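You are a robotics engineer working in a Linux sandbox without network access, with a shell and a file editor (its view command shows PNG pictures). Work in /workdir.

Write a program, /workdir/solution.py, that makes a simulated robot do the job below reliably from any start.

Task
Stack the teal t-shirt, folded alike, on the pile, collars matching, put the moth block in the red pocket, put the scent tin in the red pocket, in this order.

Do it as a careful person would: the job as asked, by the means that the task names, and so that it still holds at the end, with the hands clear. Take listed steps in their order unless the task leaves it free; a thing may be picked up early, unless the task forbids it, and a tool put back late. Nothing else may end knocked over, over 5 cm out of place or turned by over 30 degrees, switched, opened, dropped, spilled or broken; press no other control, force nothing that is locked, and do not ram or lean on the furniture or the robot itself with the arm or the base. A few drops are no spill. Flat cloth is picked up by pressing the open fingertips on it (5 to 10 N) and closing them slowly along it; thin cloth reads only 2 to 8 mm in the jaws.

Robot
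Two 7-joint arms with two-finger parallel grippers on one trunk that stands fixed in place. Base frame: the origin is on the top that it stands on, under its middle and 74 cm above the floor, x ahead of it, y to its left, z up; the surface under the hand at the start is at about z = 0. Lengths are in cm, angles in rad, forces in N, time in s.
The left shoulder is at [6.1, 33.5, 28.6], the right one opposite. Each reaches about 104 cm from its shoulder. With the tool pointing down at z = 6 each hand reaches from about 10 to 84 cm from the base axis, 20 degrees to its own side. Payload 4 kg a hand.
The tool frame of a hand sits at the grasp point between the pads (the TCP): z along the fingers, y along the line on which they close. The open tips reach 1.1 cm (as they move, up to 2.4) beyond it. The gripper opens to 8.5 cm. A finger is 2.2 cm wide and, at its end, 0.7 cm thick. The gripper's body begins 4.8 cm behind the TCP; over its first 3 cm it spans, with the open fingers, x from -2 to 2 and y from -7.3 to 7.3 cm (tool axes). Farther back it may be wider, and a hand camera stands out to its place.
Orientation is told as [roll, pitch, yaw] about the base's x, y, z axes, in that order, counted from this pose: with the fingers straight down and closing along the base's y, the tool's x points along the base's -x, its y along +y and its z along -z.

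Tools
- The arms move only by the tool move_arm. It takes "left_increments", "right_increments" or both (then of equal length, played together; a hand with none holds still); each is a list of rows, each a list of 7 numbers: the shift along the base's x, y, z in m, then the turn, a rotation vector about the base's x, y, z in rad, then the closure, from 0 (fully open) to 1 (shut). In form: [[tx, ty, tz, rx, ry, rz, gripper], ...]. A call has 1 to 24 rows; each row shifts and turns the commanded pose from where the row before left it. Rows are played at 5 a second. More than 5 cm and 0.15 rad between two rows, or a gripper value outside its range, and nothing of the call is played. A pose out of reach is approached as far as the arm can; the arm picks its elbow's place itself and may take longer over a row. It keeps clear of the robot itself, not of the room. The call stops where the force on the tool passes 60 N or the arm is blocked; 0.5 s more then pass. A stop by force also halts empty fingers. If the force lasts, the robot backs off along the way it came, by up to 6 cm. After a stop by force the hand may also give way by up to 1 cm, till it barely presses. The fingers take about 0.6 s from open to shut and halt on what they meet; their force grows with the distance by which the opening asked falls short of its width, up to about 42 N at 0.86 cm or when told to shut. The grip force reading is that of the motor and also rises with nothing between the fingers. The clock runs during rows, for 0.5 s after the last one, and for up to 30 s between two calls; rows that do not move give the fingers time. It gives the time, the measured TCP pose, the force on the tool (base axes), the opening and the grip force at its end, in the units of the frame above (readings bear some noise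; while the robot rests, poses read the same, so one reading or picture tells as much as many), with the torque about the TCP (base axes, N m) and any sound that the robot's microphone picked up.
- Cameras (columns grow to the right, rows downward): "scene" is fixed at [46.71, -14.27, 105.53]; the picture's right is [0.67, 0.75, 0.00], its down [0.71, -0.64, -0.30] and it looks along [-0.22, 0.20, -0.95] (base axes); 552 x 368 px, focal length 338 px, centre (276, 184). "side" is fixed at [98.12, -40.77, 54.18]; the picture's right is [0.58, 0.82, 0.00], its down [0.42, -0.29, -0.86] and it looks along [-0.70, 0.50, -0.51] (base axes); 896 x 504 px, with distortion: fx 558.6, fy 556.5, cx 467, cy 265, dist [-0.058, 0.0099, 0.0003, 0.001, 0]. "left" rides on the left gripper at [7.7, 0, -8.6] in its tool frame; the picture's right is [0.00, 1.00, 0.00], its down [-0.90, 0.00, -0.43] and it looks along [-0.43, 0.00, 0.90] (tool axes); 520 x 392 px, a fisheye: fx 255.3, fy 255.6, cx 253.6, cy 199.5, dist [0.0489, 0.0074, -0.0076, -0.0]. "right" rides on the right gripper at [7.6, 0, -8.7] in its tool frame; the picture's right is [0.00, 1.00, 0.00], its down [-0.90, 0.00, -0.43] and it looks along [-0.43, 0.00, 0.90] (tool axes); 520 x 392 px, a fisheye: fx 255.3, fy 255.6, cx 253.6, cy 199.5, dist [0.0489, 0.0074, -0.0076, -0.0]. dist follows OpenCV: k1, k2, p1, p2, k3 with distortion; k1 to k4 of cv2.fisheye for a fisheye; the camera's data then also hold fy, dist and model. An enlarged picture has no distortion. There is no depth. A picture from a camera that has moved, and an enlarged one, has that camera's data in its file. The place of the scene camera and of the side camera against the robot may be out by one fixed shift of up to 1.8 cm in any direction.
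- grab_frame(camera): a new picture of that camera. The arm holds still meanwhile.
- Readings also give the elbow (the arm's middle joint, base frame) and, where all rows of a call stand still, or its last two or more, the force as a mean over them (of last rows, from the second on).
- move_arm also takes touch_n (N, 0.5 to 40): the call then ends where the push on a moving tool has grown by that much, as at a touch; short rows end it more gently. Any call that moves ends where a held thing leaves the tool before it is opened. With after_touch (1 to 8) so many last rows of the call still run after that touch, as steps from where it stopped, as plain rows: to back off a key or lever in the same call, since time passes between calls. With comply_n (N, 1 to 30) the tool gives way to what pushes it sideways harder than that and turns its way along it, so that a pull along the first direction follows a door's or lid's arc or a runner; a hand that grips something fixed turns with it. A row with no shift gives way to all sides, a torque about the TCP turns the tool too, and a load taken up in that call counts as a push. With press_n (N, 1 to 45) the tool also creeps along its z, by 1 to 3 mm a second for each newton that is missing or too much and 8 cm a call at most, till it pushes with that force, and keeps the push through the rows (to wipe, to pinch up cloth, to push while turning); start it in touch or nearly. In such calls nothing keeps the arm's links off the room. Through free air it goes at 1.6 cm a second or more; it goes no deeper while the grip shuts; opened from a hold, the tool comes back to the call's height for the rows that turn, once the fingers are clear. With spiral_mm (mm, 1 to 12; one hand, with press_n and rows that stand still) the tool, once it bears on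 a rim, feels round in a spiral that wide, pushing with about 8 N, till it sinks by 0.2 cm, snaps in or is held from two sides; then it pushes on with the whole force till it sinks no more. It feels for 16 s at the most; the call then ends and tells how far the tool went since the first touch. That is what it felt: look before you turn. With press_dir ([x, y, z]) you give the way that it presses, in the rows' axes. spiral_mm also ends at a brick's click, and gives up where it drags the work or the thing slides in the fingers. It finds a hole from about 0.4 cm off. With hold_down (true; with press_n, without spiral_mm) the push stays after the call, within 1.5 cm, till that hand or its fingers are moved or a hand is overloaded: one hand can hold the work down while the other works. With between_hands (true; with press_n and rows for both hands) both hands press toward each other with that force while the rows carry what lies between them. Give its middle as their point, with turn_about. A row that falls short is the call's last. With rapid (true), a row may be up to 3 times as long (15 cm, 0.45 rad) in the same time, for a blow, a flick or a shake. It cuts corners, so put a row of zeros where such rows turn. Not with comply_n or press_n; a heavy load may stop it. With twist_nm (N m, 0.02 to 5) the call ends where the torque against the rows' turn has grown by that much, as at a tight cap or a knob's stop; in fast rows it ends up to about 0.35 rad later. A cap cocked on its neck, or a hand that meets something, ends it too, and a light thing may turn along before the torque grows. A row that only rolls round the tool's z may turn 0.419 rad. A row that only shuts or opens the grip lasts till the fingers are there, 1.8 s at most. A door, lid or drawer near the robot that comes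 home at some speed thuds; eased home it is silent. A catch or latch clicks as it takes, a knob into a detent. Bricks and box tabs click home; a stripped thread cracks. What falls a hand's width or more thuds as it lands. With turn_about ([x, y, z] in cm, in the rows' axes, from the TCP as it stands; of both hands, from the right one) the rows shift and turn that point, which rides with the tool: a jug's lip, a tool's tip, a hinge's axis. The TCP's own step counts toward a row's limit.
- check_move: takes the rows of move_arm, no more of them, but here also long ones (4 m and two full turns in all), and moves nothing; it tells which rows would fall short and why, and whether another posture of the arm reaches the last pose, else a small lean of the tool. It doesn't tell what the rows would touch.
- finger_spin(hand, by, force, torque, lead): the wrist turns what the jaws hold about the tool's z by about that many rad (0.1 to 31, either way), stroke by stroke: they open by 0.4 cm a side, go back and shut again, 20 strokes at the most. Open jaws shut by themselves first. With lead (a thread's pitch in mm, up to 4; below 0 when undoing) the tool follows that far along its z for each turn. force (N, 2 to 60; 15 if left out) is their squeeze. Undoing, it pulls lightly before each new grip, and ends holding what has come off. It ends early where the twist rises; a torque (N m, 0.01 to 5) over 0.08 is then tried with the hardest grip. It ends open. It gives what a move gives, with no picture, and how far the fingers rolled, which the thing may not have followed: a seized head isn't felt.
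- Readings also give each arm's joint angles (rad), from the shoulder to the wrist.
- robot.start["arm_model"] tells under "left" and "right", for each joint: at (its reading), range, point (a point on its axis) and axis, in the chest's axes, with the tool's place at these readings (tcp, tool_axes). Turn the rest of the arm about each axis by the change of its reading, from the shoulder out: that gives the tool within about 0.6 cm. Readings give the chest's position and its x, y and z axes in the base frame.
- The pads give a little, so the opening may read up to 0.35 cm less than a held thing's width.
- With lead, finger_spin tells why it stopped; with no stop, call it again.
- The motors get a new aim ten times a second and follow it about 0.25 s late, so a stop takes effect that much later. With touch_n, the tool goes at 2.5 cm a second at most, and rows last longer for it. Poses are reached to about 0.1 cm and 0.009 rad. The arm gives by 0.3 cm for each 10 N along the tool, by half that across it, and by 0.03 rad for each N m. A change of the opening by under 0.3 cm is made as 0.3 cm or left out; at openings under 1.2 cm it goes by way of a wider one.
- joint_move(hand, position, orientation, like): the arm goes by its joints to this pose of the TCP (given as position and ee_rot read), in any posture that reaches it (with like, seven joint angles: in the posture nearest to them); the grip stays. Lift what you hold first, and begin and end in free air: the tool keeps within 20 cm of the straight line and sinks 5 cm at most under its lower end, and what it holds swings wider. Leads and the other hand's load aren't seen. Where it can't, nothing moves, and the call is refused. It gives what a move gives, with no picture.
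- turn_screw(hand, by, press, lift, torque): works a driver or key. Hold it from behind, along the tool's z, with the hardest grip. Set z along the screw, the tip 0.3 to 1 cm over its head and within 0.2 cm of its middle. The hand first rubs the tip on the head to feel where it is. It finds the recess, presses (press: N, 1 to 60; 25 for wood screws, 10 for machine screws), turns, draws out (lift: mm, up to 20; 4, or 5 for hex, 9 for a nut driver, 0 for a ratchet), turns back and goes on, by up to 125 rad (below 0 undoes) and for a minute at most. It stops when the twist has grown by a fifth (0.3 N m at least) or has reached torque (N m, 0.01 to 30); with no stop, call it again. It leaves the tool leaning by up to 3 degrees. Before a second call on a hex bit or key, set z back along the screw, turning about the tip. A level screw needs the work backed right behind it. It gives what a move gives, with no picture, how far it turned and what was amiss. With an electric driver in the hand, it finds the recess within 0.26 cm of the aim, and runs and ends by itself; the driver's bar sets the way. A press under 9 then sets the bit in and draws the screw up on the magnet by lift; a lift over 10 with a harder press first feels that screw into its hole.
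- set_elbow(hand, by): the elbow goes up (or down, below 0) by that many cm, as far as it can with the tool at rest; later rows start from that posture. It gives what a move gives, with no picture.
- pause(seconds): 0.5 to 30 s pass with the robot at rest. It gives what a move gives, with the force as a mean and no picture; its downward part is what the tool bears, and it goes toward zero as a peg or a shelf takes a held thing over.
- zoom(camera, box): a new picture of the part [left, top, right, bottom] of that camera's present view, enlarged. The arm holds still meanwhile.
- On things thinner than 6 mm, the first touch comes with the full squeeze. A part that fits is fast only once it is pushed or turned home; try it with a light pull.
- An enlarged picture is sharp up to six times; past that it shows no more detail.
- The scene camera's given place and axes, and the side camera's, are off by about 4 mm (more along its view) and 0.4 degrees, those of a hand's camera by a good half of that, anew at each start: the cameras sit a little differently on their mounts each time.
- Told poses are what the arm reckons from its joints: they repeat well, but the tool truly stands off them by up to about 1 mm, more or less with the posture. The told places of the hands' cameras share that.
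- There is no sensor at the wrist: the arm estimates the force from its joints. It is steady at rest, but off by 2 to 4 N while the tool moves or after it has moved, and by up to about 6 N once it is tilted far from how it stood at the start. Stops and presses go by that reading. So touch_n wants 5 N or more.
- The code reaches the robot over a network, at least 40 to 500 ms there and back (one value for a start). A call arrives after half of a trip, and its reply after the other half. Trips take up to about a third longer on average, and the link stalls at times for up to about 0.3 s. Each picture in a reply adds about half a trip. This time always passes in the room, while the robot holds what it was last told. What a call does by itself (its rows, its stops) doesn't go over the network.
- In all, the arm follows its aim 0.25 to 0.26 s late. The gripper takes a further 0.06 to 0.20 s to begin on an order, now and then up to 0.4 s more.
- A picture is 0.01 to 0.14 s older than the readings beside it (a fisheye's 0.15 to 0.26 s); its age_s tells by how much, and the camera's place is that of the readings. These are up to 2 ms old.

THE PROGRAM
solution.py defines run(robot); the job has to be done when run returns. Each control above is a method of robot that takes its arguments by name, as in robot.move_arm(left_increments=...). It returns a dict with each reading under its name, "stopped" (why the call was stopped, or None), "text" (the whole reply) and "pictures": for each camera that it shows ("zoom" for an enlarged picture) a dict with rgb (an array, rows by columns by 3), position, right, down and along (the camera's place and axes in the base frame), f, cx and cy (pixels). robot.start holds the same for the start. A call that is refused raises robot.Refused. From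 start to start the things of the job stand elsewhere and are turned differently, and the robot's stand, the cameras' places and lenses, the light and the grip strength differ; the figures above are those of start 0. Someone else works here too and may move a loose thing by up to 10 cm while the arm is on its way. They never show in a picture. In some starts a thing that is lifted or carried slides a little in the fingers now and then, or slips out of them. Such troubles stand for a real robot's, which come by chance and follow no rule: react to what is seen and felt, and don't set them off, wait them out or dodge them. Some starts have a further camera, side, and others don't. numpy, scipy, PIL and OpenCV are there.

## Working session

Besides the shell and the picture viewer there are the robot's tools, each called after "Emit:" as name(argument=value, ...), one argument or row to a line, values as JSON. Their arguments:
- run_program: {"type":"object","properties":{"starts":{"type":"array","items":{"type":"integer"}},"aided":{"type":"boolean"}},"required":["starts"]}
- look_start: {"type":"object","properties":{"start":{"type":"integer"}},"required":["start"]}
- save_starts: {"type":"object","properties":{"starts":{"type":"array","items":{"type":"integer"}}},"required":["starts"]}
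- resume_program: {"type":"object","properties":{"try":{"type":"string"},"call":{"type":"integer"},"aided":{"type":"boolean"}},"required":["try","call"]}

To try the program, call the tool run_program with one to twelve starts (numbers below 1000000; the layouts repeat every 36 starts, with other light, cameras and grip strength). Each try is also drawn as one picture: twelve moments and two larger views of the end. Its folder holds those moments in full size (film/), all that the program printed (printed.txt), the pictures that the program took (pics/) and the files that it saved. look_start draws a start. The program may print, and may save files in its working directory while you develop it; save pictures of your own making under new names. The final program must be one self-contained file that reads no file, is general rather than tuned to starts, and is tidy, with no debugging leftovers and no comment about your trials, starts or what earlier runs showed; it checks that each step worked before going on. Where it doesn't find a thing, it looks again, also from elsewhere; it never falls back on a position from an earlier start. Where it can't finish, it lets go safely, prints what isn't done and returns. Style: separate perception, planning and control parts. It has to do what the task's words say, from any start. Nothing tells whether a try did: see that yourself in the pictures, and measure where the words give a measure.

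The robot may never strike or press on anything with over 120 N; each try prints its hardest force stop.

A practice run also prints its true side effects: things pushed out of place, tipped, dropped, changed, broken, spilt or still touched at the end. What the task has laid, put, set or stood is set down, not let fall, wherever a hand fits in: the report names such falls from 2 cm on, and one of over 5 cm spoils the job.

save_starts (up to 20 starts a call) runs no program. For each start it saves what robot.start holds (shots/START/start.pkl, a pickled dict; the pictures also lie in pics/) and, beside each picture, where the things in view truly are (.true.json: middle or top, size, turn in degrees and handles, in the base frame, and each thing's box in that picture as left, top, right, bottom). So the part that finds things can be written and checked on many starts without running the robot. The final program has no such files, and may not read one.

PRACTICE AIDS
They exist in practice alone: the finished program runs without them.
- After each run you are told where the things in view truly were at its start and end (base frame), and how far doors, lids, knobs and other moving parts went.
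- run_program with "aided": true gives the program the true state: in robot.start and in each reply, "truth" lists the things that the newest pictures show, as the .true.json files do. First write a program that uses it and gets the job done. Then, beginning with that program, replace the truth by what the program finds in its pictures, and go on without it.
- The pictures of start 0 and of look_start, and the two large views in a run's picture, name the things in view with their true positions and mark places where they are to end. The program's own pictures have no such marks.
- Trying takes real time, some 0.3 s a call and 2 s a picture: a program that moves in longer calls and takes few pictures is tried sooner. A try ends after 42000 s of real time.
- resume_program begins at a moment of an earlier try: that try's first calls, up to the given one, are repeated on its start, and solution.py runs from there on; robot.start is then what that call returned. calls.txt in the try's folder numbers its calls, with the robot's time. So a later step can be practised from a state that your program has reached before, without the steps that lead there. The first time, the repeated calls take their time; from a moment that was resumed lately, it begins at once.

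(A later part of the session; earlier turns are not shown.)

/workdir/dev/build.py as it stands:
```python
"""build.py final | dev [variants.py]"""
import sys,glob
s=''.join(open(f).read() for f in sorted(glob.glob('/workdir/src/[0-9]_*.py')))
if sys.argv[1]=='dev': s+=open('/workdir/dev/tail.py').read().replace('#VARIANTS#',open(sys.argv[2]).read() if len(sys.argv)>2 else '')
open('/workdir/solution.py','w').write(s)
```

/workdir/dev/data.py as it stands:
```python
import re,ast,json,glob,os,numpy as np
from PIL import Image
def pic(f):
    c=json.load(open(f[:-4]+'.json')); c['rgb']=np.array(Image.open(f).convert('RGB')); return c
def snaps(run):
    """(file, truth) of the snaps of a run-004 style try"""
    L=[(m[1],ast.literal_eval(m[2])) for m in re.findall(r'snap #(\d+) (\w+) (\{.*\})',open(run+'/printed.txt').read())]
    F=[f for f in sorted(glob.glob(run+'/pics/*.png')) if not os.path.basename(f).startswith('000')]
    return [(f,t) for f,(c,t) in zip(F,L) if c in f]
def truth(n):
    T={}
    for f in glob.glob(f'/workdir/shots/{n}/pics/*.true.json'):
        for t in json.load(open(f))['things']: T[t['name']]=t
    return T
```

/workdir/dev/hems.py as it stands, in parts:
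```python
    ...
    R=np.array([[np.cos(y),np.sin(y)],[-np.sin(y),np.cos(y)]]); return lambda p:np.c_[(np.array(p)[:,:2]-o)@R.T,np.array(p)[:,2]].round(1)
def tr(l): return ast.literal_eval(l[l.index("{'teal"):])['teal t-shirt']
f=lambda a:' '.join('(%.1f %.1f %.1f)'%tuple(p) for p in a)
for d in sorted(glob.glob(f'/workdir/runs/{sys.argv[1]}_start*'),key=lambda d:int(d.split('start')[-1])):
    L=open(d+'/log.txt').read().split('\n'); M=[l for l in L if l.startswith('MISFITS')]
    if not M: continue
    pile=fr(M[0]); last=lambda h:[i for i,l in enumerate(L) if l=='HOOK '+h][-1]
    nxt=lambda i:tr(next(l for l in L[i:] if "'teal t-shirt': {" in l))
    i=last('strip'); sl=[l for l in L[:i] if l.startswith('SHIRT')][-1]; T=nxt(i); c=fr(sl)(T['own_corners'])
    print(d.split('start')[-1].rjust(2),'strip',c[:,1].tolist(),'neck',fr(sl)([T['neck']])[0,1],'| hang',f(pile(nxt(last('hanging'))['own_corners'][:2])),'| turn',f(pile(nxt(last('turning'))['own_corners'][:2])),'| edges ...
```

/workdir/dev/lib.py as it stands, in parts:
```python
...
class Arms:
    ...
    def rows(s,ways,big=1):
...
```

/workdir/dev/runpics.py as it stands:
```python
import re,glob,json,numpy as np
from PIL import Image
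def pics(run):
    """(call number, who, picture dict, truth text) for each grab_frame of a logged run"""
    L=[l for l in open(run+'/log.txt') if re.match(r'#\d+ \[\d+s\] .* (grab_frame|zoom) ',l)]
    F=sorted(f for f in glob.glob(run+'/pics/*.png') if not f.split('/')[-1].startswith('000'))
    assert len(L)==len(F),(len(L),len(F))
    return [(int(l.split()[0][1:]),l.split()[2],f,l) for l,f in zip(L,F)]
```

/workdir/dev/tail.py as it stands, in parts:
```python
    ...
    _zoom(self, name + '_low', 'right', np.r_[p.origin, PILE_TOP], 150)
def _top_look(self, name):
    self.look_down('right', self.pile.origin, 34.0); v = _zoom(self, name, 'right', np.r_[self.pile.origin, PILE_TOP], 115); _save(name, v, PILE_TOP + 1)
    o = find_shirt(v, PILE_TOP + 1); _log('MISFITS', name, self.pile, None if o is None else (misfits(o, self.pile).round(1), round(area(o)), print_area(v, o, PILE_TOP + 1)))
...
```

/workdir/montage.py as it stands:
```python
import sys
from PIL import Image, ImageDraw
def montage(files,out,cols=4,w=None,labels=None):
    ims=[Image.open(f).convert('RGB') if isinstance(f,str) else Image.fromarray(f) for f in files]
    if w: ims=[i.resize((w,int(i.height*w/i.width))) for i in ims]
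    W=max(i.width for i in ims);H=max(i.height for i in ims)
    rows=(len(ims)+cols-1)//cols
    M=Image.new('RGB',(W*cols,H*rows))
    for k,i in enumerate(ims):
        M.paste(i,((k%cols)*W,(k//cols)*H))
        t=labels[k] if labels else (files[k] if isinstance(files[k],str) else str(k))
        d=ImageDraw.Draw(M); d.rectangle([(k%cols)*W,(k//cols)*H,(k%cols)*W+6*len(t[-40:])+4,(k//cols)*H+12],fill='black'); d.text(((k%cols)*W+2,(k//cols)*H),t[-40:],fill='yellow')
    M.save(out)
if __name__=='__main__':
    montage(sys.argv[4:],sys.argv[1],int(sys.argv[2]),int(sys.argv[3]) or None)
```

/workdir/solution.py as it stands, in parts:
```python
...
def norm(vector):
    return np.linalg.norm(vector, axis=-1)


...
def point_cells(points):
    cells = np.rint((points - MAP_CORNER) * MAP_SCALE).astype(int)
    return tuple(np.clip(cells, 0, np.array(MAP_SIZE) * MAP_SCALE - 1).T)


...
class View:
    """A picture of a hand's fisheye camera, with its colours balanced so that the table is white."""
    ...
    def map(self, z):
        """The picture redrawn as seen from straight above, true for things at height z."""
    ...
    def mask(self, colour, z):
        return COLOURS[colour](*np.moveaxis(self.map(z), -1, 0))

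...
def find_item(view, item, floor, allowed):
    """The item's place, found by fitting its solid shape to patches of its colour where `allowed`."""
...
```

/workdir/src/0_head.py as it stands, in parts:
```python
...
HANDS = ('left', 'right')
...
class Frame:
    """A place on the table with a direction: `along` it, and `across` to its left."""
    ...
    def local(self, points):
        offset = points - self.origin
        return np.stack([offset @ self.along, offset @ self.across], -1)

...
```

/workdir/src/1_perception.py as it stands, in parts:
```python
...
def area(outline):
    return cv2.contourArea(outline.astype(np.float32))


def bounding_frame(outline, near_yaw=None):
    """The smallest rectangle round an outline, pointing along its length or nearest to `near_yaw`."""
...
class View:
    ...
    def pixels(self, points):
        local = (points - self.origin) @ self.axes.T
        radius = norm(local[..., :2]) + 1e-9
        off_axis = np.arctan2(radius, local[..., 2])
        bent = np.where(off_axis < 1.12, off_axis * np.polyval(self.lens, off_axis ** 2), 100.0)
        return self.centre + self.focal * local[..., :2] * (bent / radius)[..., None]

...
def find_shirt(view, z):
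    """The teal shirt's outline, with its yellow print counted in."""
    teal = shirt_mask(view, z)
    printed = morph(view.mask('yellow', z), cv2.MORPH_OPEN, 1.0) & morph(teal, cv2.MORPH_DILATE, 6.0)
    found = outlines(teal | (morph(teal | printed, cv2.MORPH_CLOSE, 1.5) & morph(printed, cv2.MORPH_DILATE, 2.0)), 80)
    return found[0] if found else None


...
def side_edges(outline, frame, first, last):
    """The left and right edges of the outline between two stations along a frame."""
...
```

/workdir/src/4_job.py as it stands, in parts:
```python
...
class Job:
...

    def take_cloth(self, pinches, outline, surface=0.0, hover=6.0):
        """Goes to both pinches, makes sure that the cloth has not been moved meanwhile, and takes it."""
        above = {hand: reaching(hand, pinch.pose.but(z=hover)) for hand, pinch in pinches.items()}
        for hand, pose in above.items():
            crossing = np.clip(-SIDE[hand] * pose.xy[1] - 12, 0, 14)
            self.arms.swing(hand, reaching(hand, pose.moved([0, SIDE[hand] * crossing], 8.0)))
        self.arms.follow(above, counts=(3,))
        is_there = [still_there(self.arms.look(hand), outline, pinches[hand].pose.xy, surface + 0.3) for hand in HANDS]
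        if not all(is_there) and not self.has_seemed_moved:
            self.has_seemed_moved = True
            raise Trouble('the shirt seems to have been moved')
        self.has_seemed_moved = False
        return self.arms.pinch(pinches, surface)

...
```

View /workdir/tmp/m1.png

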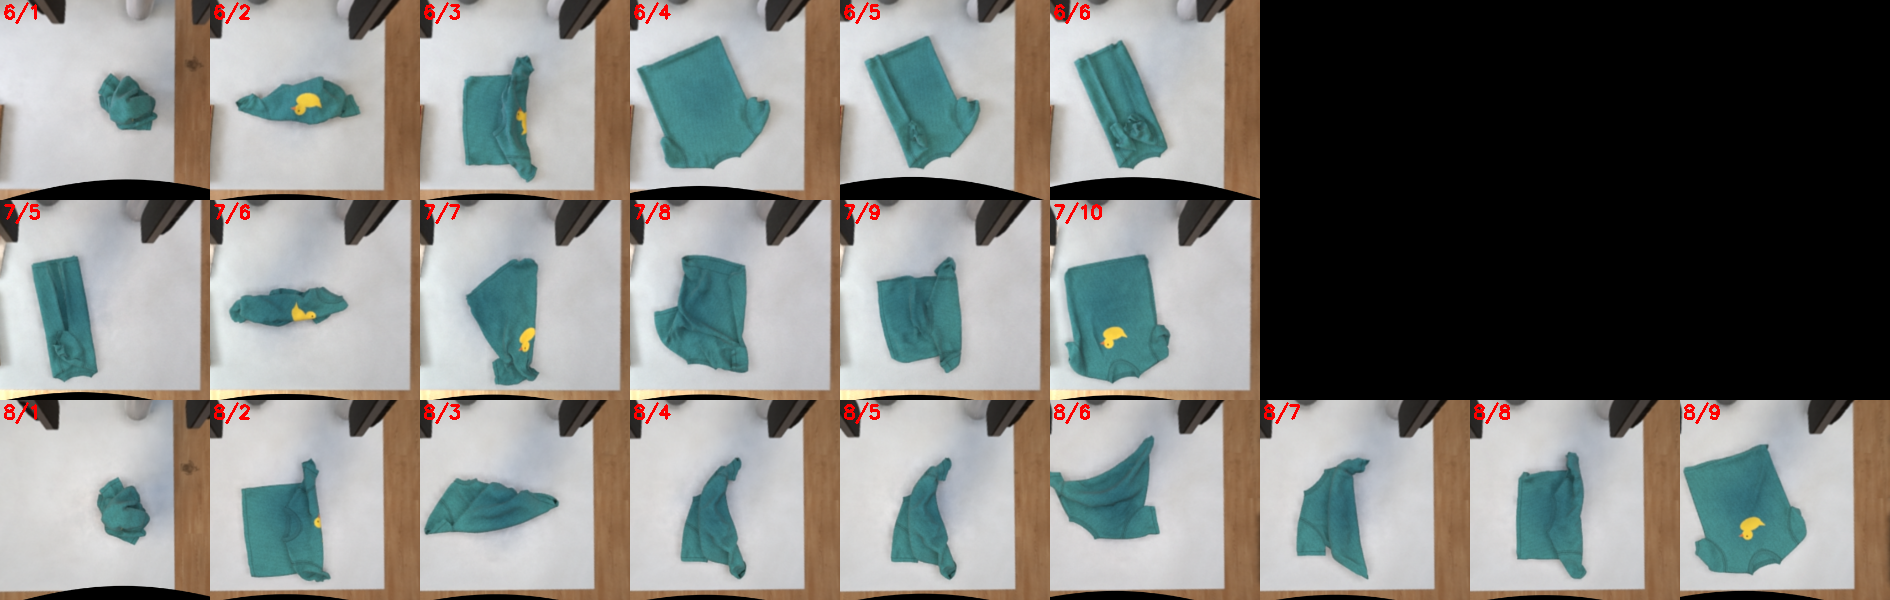

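```bash
cd /workdir; cat dev/t_items.py; cat > tmp/t.py <<'E'
import sys; sys.path[:0]=['/workdir','/workdir/dev']
import numpy as np,cv2,re,data,runpics
import solution as S
ims=[]
for s in (3,19):
  for n,who,f,line in runpics.pics(f'/workdir/runs/006_start{s}'):
    if 'in_pocket' in who:
        v=S.View(data.pic(f)); m=re.search(r"'moth block': \{'centre': \[([-\d.]+), ([-\d.]+)",line)
        if not m or float(m[1])<35: continue
        c=np.array([float(m[1]),float(m[2])]); i,j=S.point_cells(c); z=1.7
        a=(v.map(z)[i-35:i+35,j-35:j+35,::-1]*205).clip(0,255).astype(np.uint8); b=(v.mask('brick',z)[i-35:i+35,j-35:j+35]*255).astype(np.uint8)
        im=cv2.resize(np.vstack([a,np.dstack([b]*3)]),None,fx=3,fy=3); cv2.putText(im,f'{s}/{n}',(3,18),0,.6,(255,0,0),2); ims.append(im)
        print(s,n,S.find_item(v,S.BLOCK,.6,lambda p:np.linalg.norm(p-c)<3) is not None, v.map(z)[i,j].round(2))
cv2.imwrite('/workdir/tmp/m1.png',np.hstack(ims[:9]))
E
python3 dev/build.py final; python3 tmp/t.py
```

```text
import sys,glob; sys.path[:0]=['/workdir/dev','/workdir']
exec(''.join(open(f'/workdir/src/{f}.py').read() for f in('0_head','1_perception')))
from runpics import pics
import data,ast
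np.set_printoptions(precision=2,suppress=True,linewidth=200)
for run in sys.argv[1:]:
    out=[]; seen=set()
    for n,w,f,l in pics(run):
        if not any(k in w for k in('pick','in_pocket','survey','locate')) or 'right' not in f or "} {'" not in l: continue
        T=ast.literal_eval(l[l.index("} {'")+2:]); pic=data.pic(f)
        key=(tuple(np.round(np.array(pic['position'])/3)),str([T.get(k,{}).get('centre') for k in('moth block','scent tin')]))
        if key in seen: continue
        seen.add(key); v=View(pic)
        for it in (BLOCK,TIN):
            if it.name not in T: continue
            c=np.array(T[it.name]['centre']); u=v.pixels(c)
            if not(40<u[0]<480 and 30<u[1]<235) or norm(c-v.origin)>60: continue
            r=find_item(v,it,c[2]-it.height/2,lambda p:norm(p-c[:2])<25)
            e=None if r is None else norm(r.origin-c[:2])
            out.append(f"{n}{w.split('<')[1][:4]}:{it.name[0]}={'NONE' if e is None else round(e,1)}")
    print(run[-7:],' '.join(out))
3 120 False [0.73 0.39 0.3 ]
3 140 False [0.73 0.4  0.3 ]
3 160 True [0.72 0.38 0.29]
3 162 True [0.73 0.39 0.3 ]
3 174 True [0.75 0.41 0.31]
19 119 True [0.75 0.41 0.33]
19 121 True [0.74 0.42 0.33]
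19 134 False [0.45 0.22 0.26]
```

View /workdir/tmp/m1.png

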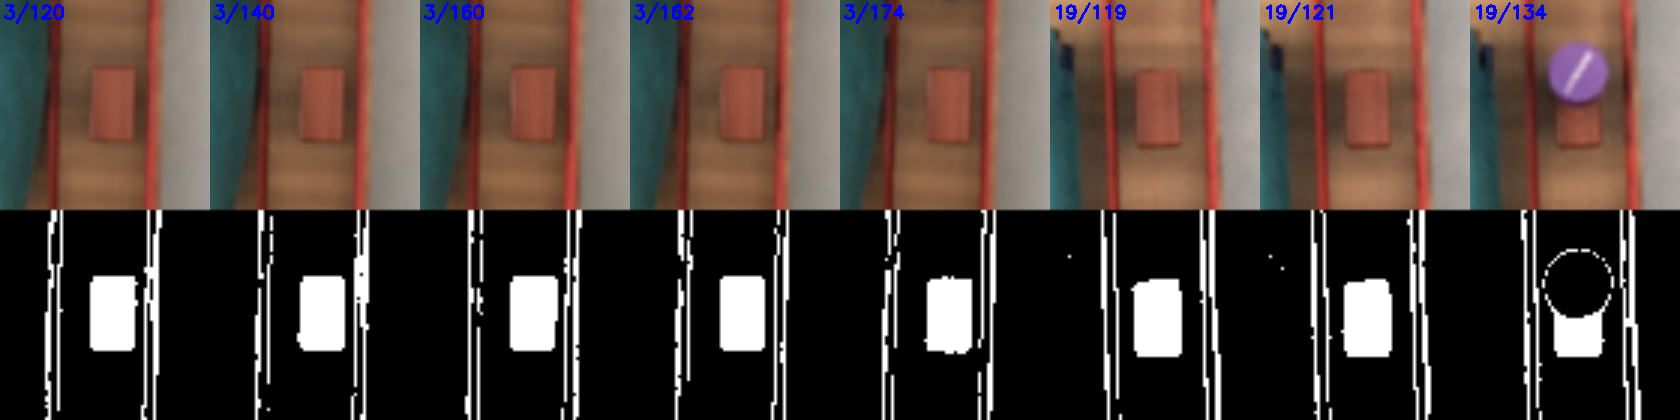

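```bash
cd /workdir; for s in 0 4; do awk '/HOOK stacked/{f=1} f' runs/006_start$s/log.txt | grep -E "^#.* _hook.*move_arm" | sed -E 's/.*real ([0-9]+) sim ([0-9.]+) *(STOP)?.*\| r (\[[^]]*\]).*F (\[[^]]*\]).*/\1 \2 \3 \4 \5/' | awk 'NR%3==2' | tr '\n' ';'; echo; done; grep -A3 "HOOK hanging" runs/006_start7/log.txt | tail -1 | cut -c1-200; grep -E "carry<stack" runs/006_start7/log.txt | sed -E 's/ q \[[^]]*\]//g' | cut -c1-330 | tail -2; for s in 0 1 2 3 4 5 9 14 19; do grep -E "carry<stack" runs/006_start$s/log.txt | tail -1 | sed -E 's/ q \[[^]]*\]//g; s/.*sim//'; done;  python3 montage.py tmp/m1.png 4 400 runs/006_start{0,4}/{stacked_low,after_low}_zoom.png
```

```text
47 1.7  [44.6 -30.4 8.0] [-0.6 0.5 1.4];39 1.7  [44.4 -17.3 8.0] [1.0 0.2 3.6];32 1.7  [50.4 -20.7 8.2] [0.2 0.8 2.4];33 1.7  [50.5 -26.6 8.1] [1.9 0.7 4.0];38 1.9  [56.5 -25.6 8.0] [0.6 -0.2 0.4];31 1.7  [56.4 -21.6 8.2] [1.2 1.0 4.4];
29 1.9  [43.9 -51.0 8.1] [-0.3 -0.2 2.6];30 1.9  [45.9 -38.1 8.0] [1.0 -0.9 2.7];54 2.2 STOP [51.3 -42.5 8.3] [-1.5 -1.3 4.5];39 1.9  [50.5 -48.5 8.2] [-0.8 -0.4 5.5];35 1.9  [56.4 -48.4 8.1] [-1.2 -1.2 3.4];29 2.0  [57.1 -44.5 8.1] [-0.6 -0.3 4.2];
#90 [2966s] carry<stack move_arm real 81 sim 3.9   | l [61.9 -27.9 30.2] w 0.19 g 23.3 F [1.1 0.4 -1.9] q [0.5 1.0 -0.6 0.6 0.1 1.0 -2.4] | r [64.1 -43.9 30.4] w 0.13 g 22.8 F [-0.1 -0.8 -2.7] q [-0.3
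#90 [2966s] carry<stack move_arm real 81 sim 3.9   | l [61.9 -27.9 30.2] w 0.19 g 23.3 F [1.1 0.4 -1.9] | r [64.1 -43.9 30.4] w 0.13 g 22.8 F [-0.1 -0.8 -2.7]
#92 [3064s] carry<stack move_arm real 91 sim 3.4 STOP stopped in row 12 (right hand): the held thing left the tool; the commanded pose is now the measured one  | l [42.0 -30.8 10.1] w 0.19 g 22.5 F [2.2 0.2 -1.6] | r [43.7 -46.5 10.2] w 0.0 g 17.9 F [0.2 -1.6 -3.2]
 3.9   | l [43.2 -16.1 8.4] w 0.22 g 39.2 F [0.6 -1.3 1.4] | r [43.6 -31.7 8.4] w 0.22 g 35.1 F [-0.4 -0.5 -0.8]
 4.0   | l [44.6 -22.7 8.5] w 0.26 g 27.5 F [0.6 0.4 -0.2] | r [40.5 -38.7 8.5] w 0.29 g 25.5 F [-0.2 -2.8 2.5]
 3.3   | l [44.4 -15.2 8.5] w 0.2 g 29.5 F [1.5 -0.4 -1.2] | r [41.8 -31.7 8.5] w 0.28 g 34.6 F [-0.9 0.0 0.1]
 3.8   | l [46.8 -28.2 8.2] w 0.29 g 16.8 F [-1.3 -0.4 2.9] | r [46.5 -46.3 8.0] w 0.25 g 21.0 F [-0.3 -0.4 1.9]
 4.3   | l [45.2 -35.8 8.4] w 0.29 g 27.7 F [-1.3 -3.8 1.7] | r [42.3 -52.9 8.5] w 0.19 g 22.3 F [0.6 -0.1 0.7]
 3.9   | l [44.6 -31.6 8.5] w 0.24 g 26.6 F [-0.8 -0.9 1.9] | r [44.9 -47.6 8.8] w 0.21 g 26.7 F [0.9 1.0 1.9]
 3.6   | l [32.4 -26.0 8.7] w 0.22 g 35.4 F [1.6 0.2 0.7] | r [33.7 -41.9 8.6] w 0.14 g 34.4 F [1.6 1.8 3.2]
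 3.4   | l [34.5 -25.4 8.8] w 0.25 g 30.1 F [1.5 0.3 0.5] | r [32.2 -41.5 8.8] w 0.19 g 19.2 F [-0.7 -1.1 -0.3]
 3.1   | l [40.3 -14.9 8.7] w 0.31 g 20.8 F [1.6 -1.0 1.2] | r [40.7 -32.1 8.6] w 0.2 g 19.0 F [1.2 0.7 0.2]
```

View /workdir/tmp/m1.png

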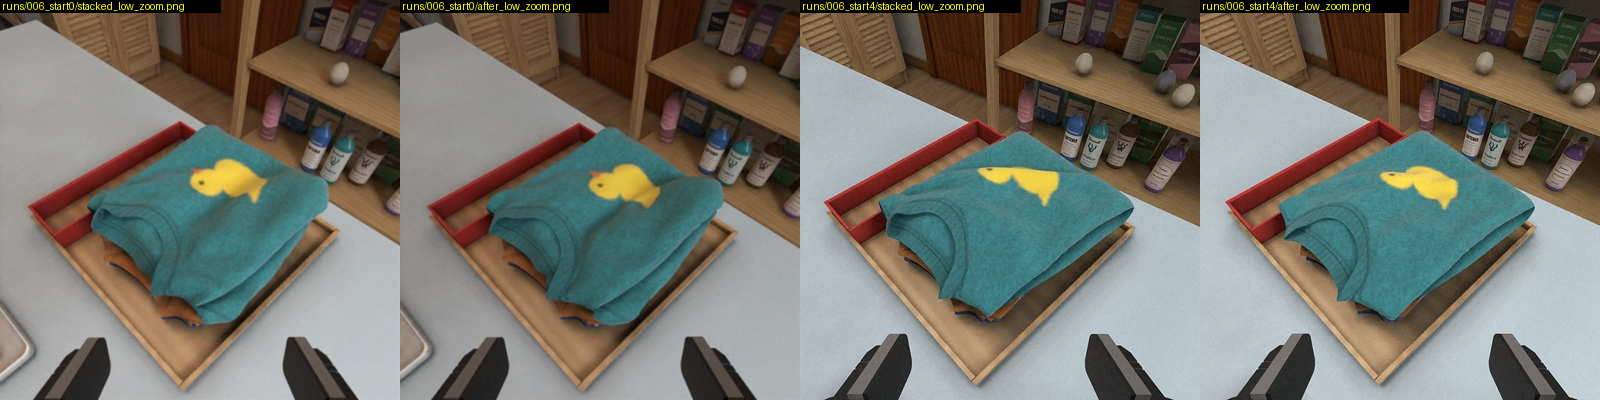

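```bash
cd /workdir; cat > dev/pinchview.py <<'E'
"""pinchview.py run step gap starts...: finger footprints on the hover pictures"""
import sys; sys.path[:0]=['/workdir','/workdir/dev']
import numpy as np,cv2,re,data,runpics
exec(''.join(open(f'/workdir/src/{f}.py').read() for f in('0_head','1_perception')))
run,step=sys.argv[1:3]; rows={'left':[],'right':[]}
for s in sys.argv[3:]:
    d=f'/workdir/runs/{run}_start{s}'; L=open(d+'/log.txt').read().split('\n')
    for h in HANDS:
        n,f=[(n,f) for n,who,f,line in runpics.pics(d) if 'take_cloth' in who and step in who and h in f.split('/')[-1]][0]
        v=View(data.pic(f)); i=next(i for i,l in enumerate(L) if l.startswith(f'#{n} '))
        P=[re.search(h[0]+r' \[([-\d.]+) ([-\d.]+) ([-\d.]+)\] w ([\d.]+)',l) for l in L[i:] if ' pinch<' in l][:2]
        y=v.axes[0]; zt=-.431*v.axes[1]+.902*v.axes[2]; x=np.cross(y,zt); c=np.array([float(P[0][k]) for k in(1,2,3)]); c=c+zt*(.5-c[2])/zt[2]; g=float(P[0][4])
        k=22; G=np.moveaxis(np.indices((200,200)),0,-1)/k-100/k; pts=np.dstack([c[:2]-G,np.full((200,200),.6)]); u=v.pixels(pts).astype(np.float32)
        im=(cv2.remap(v.rgb,u[...,0],u[...,1],1)[...,::-1]*230).clip(0,255).astype(np.uint8).copy()
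        for sg in(-1,1):
            q=np.array([(y*sg*(g/2+a)+x*b)[:2] for a,b in((0,-1.1),(0,1.1),(.7,1.1),(.7,-1.1))]); cv2.polylines(im,[(100-q*k)[:,::-1].astype(np.int32)],True,(0,0,255),1)
        cv2.putText(im,f'{s}{h[0]} w{P[1][4]} l{np.arccos(-zt[2]):.2f}',(3,14),0,.5,(255,0,0),1); rows[h].append(im)
cv2.imwrite('/workdir/tmp/m1.png',np.vstack([np.hstack(r) for r in rows.values()]))
E
python3 dev/pinchview.py 006 stack 0 1 2 3 4 5 7 9 14
```

```text
(no output)
```

View /workdir/tmp/m1.png

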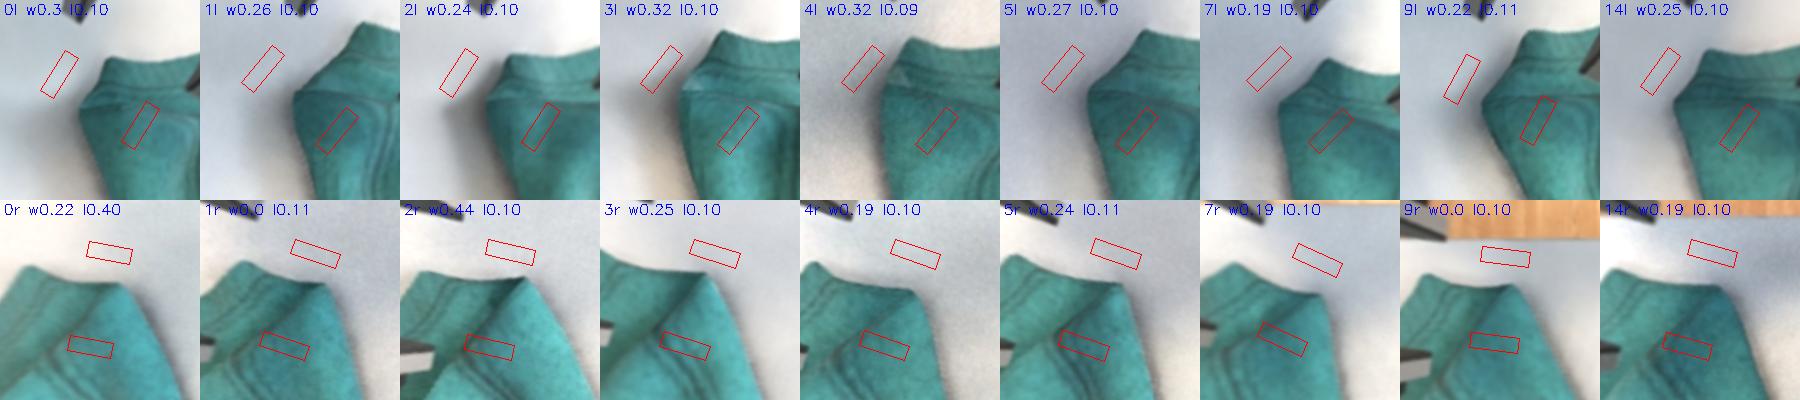

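```bash
cd /workdir; cat > tmp/t.py <<'E'
import sys; sys.path[:0]=['/workdir','/workdir/dev']
import numpy as np,cv2,re,data,runpics,ast,json,glob
exec(''.join(open(f'/workdir/src/{f}.py').read() for f in('0_head','1_perception')))
np.set_printoptions(precision=1,suppress=True,linewidth=200)
for s in (0,1,2,3,4,5,6,9,14,19):
    d=f'/workdir/runs/006_start{s}'; log=open(d+'/log.txt').read()
    m=re.search(r'MISFITS stacked Frame\(origin=array\(\[ *([-\d.]+) *, *([-\d.]+) *\]\), yaw=np.float64\(([-\d.e]+)\), length=np.float64\(([\d.]+)\), width=np.float64\(([\d.]+)',log); pile=Frame(np.array([float(m[1]),float(m[2])]),*[float(m[k]) for k in(3,4,5)])
    n,who,f,line=[p for p in runpics.pics(d) if '_top_look' in p[1] and 'right' in p[2]][0]
    T=ast.literal_eval(line[line.index("{'teal"):])['teal t-shirt']; c=pile.local(np.array(T['corners'])[:,:2]); v=View(data.pic(f))
    tr=[-np.sort(c[:,0])[:2].mean(),np.sort(c[:,0])[2:].mean(),-np.sort(c[:,1])[:2].mean(),np.sort(c[:,1])[2:].mean()]
    o=find_shirt(v,6.2); l=pile.local(o); e=side_edges(o,pile,-7,9); b=bounding_frame(o,pile.yaw)
    print(s,'true',np.array(tr),'seen',np.array([-l[:,0].min(),l[:,0].max(),-l[:,1].min(),l[:,1].max()]),'med',np.median(e[:,1:],0)[::-1],'box',np.array([b.length,b.width]),round(b.yaw-pile.yaw,2),'fill',round(area(o)/b.length/b.width,2),'pile',np.array([pile.length,pile.width]))
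E
python3 tmp/t.py; python3 - <<'E'
import sys; sys.path[:0]=['/workdir/dev']
import data; print(data.truth(0)['folded orange t-shirt'])
E
```

```text
0 true [ 9.  10.4  9.3  8.3] seen [10.1 11.2 10.8  9.2] med [-10.3   9. ] box [21.3 20.1] 0.01 fill 0.87 pile [21.3 17.7]
1 true [ 8.  10.9 10.3  7.6] seen [10.3 11.  10.7  8.2] med [-10.5   7.8] box [21.4 18.7] -0.01 fill 0.87 pile [21.2 17.8]
2 true [ 9.3 12.   8.4  7.4] seen [ 9.5 12.8  9.6  8.3] med [-9.4  8.1] box [22.3 17.9] 0.0 fill 0.91 pile [21.5 17.8]
3 true [ 7.9 11.5 10.5  9.4] seen [ 9.5 11.8 10.3 10.2] med [-9.7  9.8] box [21.4 20.2] -0.03 fill 0.9 pile [21.2 17.4]
4 true [ 9.6 10.9  9.3  8.9] seen [10.6 11.4 10.4  9.7] med [-9.6  9. ] box [22.4 18.7] -0.08 fill 0.89 pile [21.7 17.8]
5 true [ 7.6 11.7 12.5  8.8] seen [10.1 12.  12.8  9.1] med [-12.3   8.7] box [21.9 21.6] -0.04 fill 0.88 pile [21.3 18.1]
6 true [ 9.1 11.6  9.4  9.6] seen [10.7 12.1 10.4 10.2] med [-10.1   9.7] box [22.7 20.5] 0.02 fill 0.88 pile [21.6 18.1]
9 true [ 8.4 10.7 10.4  8. ] seen [10.4 11.9 10.5  8.9] med [-9.9  8.7] box [22.3 19.4] 0.0 fill 0.88 pile [21.5 17.5]
14 true [ 7.8 12.2  9.6  7.8] seen [ 8.9 12.5  9.9  8.7] med [-9.4  8.4] box [21.3 18.6] -0.0 fill 0.9 pile [21.3 17.8]
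19 true [ 8.7 11.2  9.6  9.8] seen [ 9.7 12.3 10.4  9.8] med [-9.9  9.7] box [22.  20.2] 0.01 fill 0.9 pile [21.6 18.3]
{'name': 'folded orange t-shirt', 'centre': [52.2, -24.1, 3.7], 'size': [18.9, 22.9, 2.1], 'yaw': 92.0, 'tilt': 0, 'foot_top_z': [2.7, 4.8], 'box': [-53, 125, 8, 226]}
```

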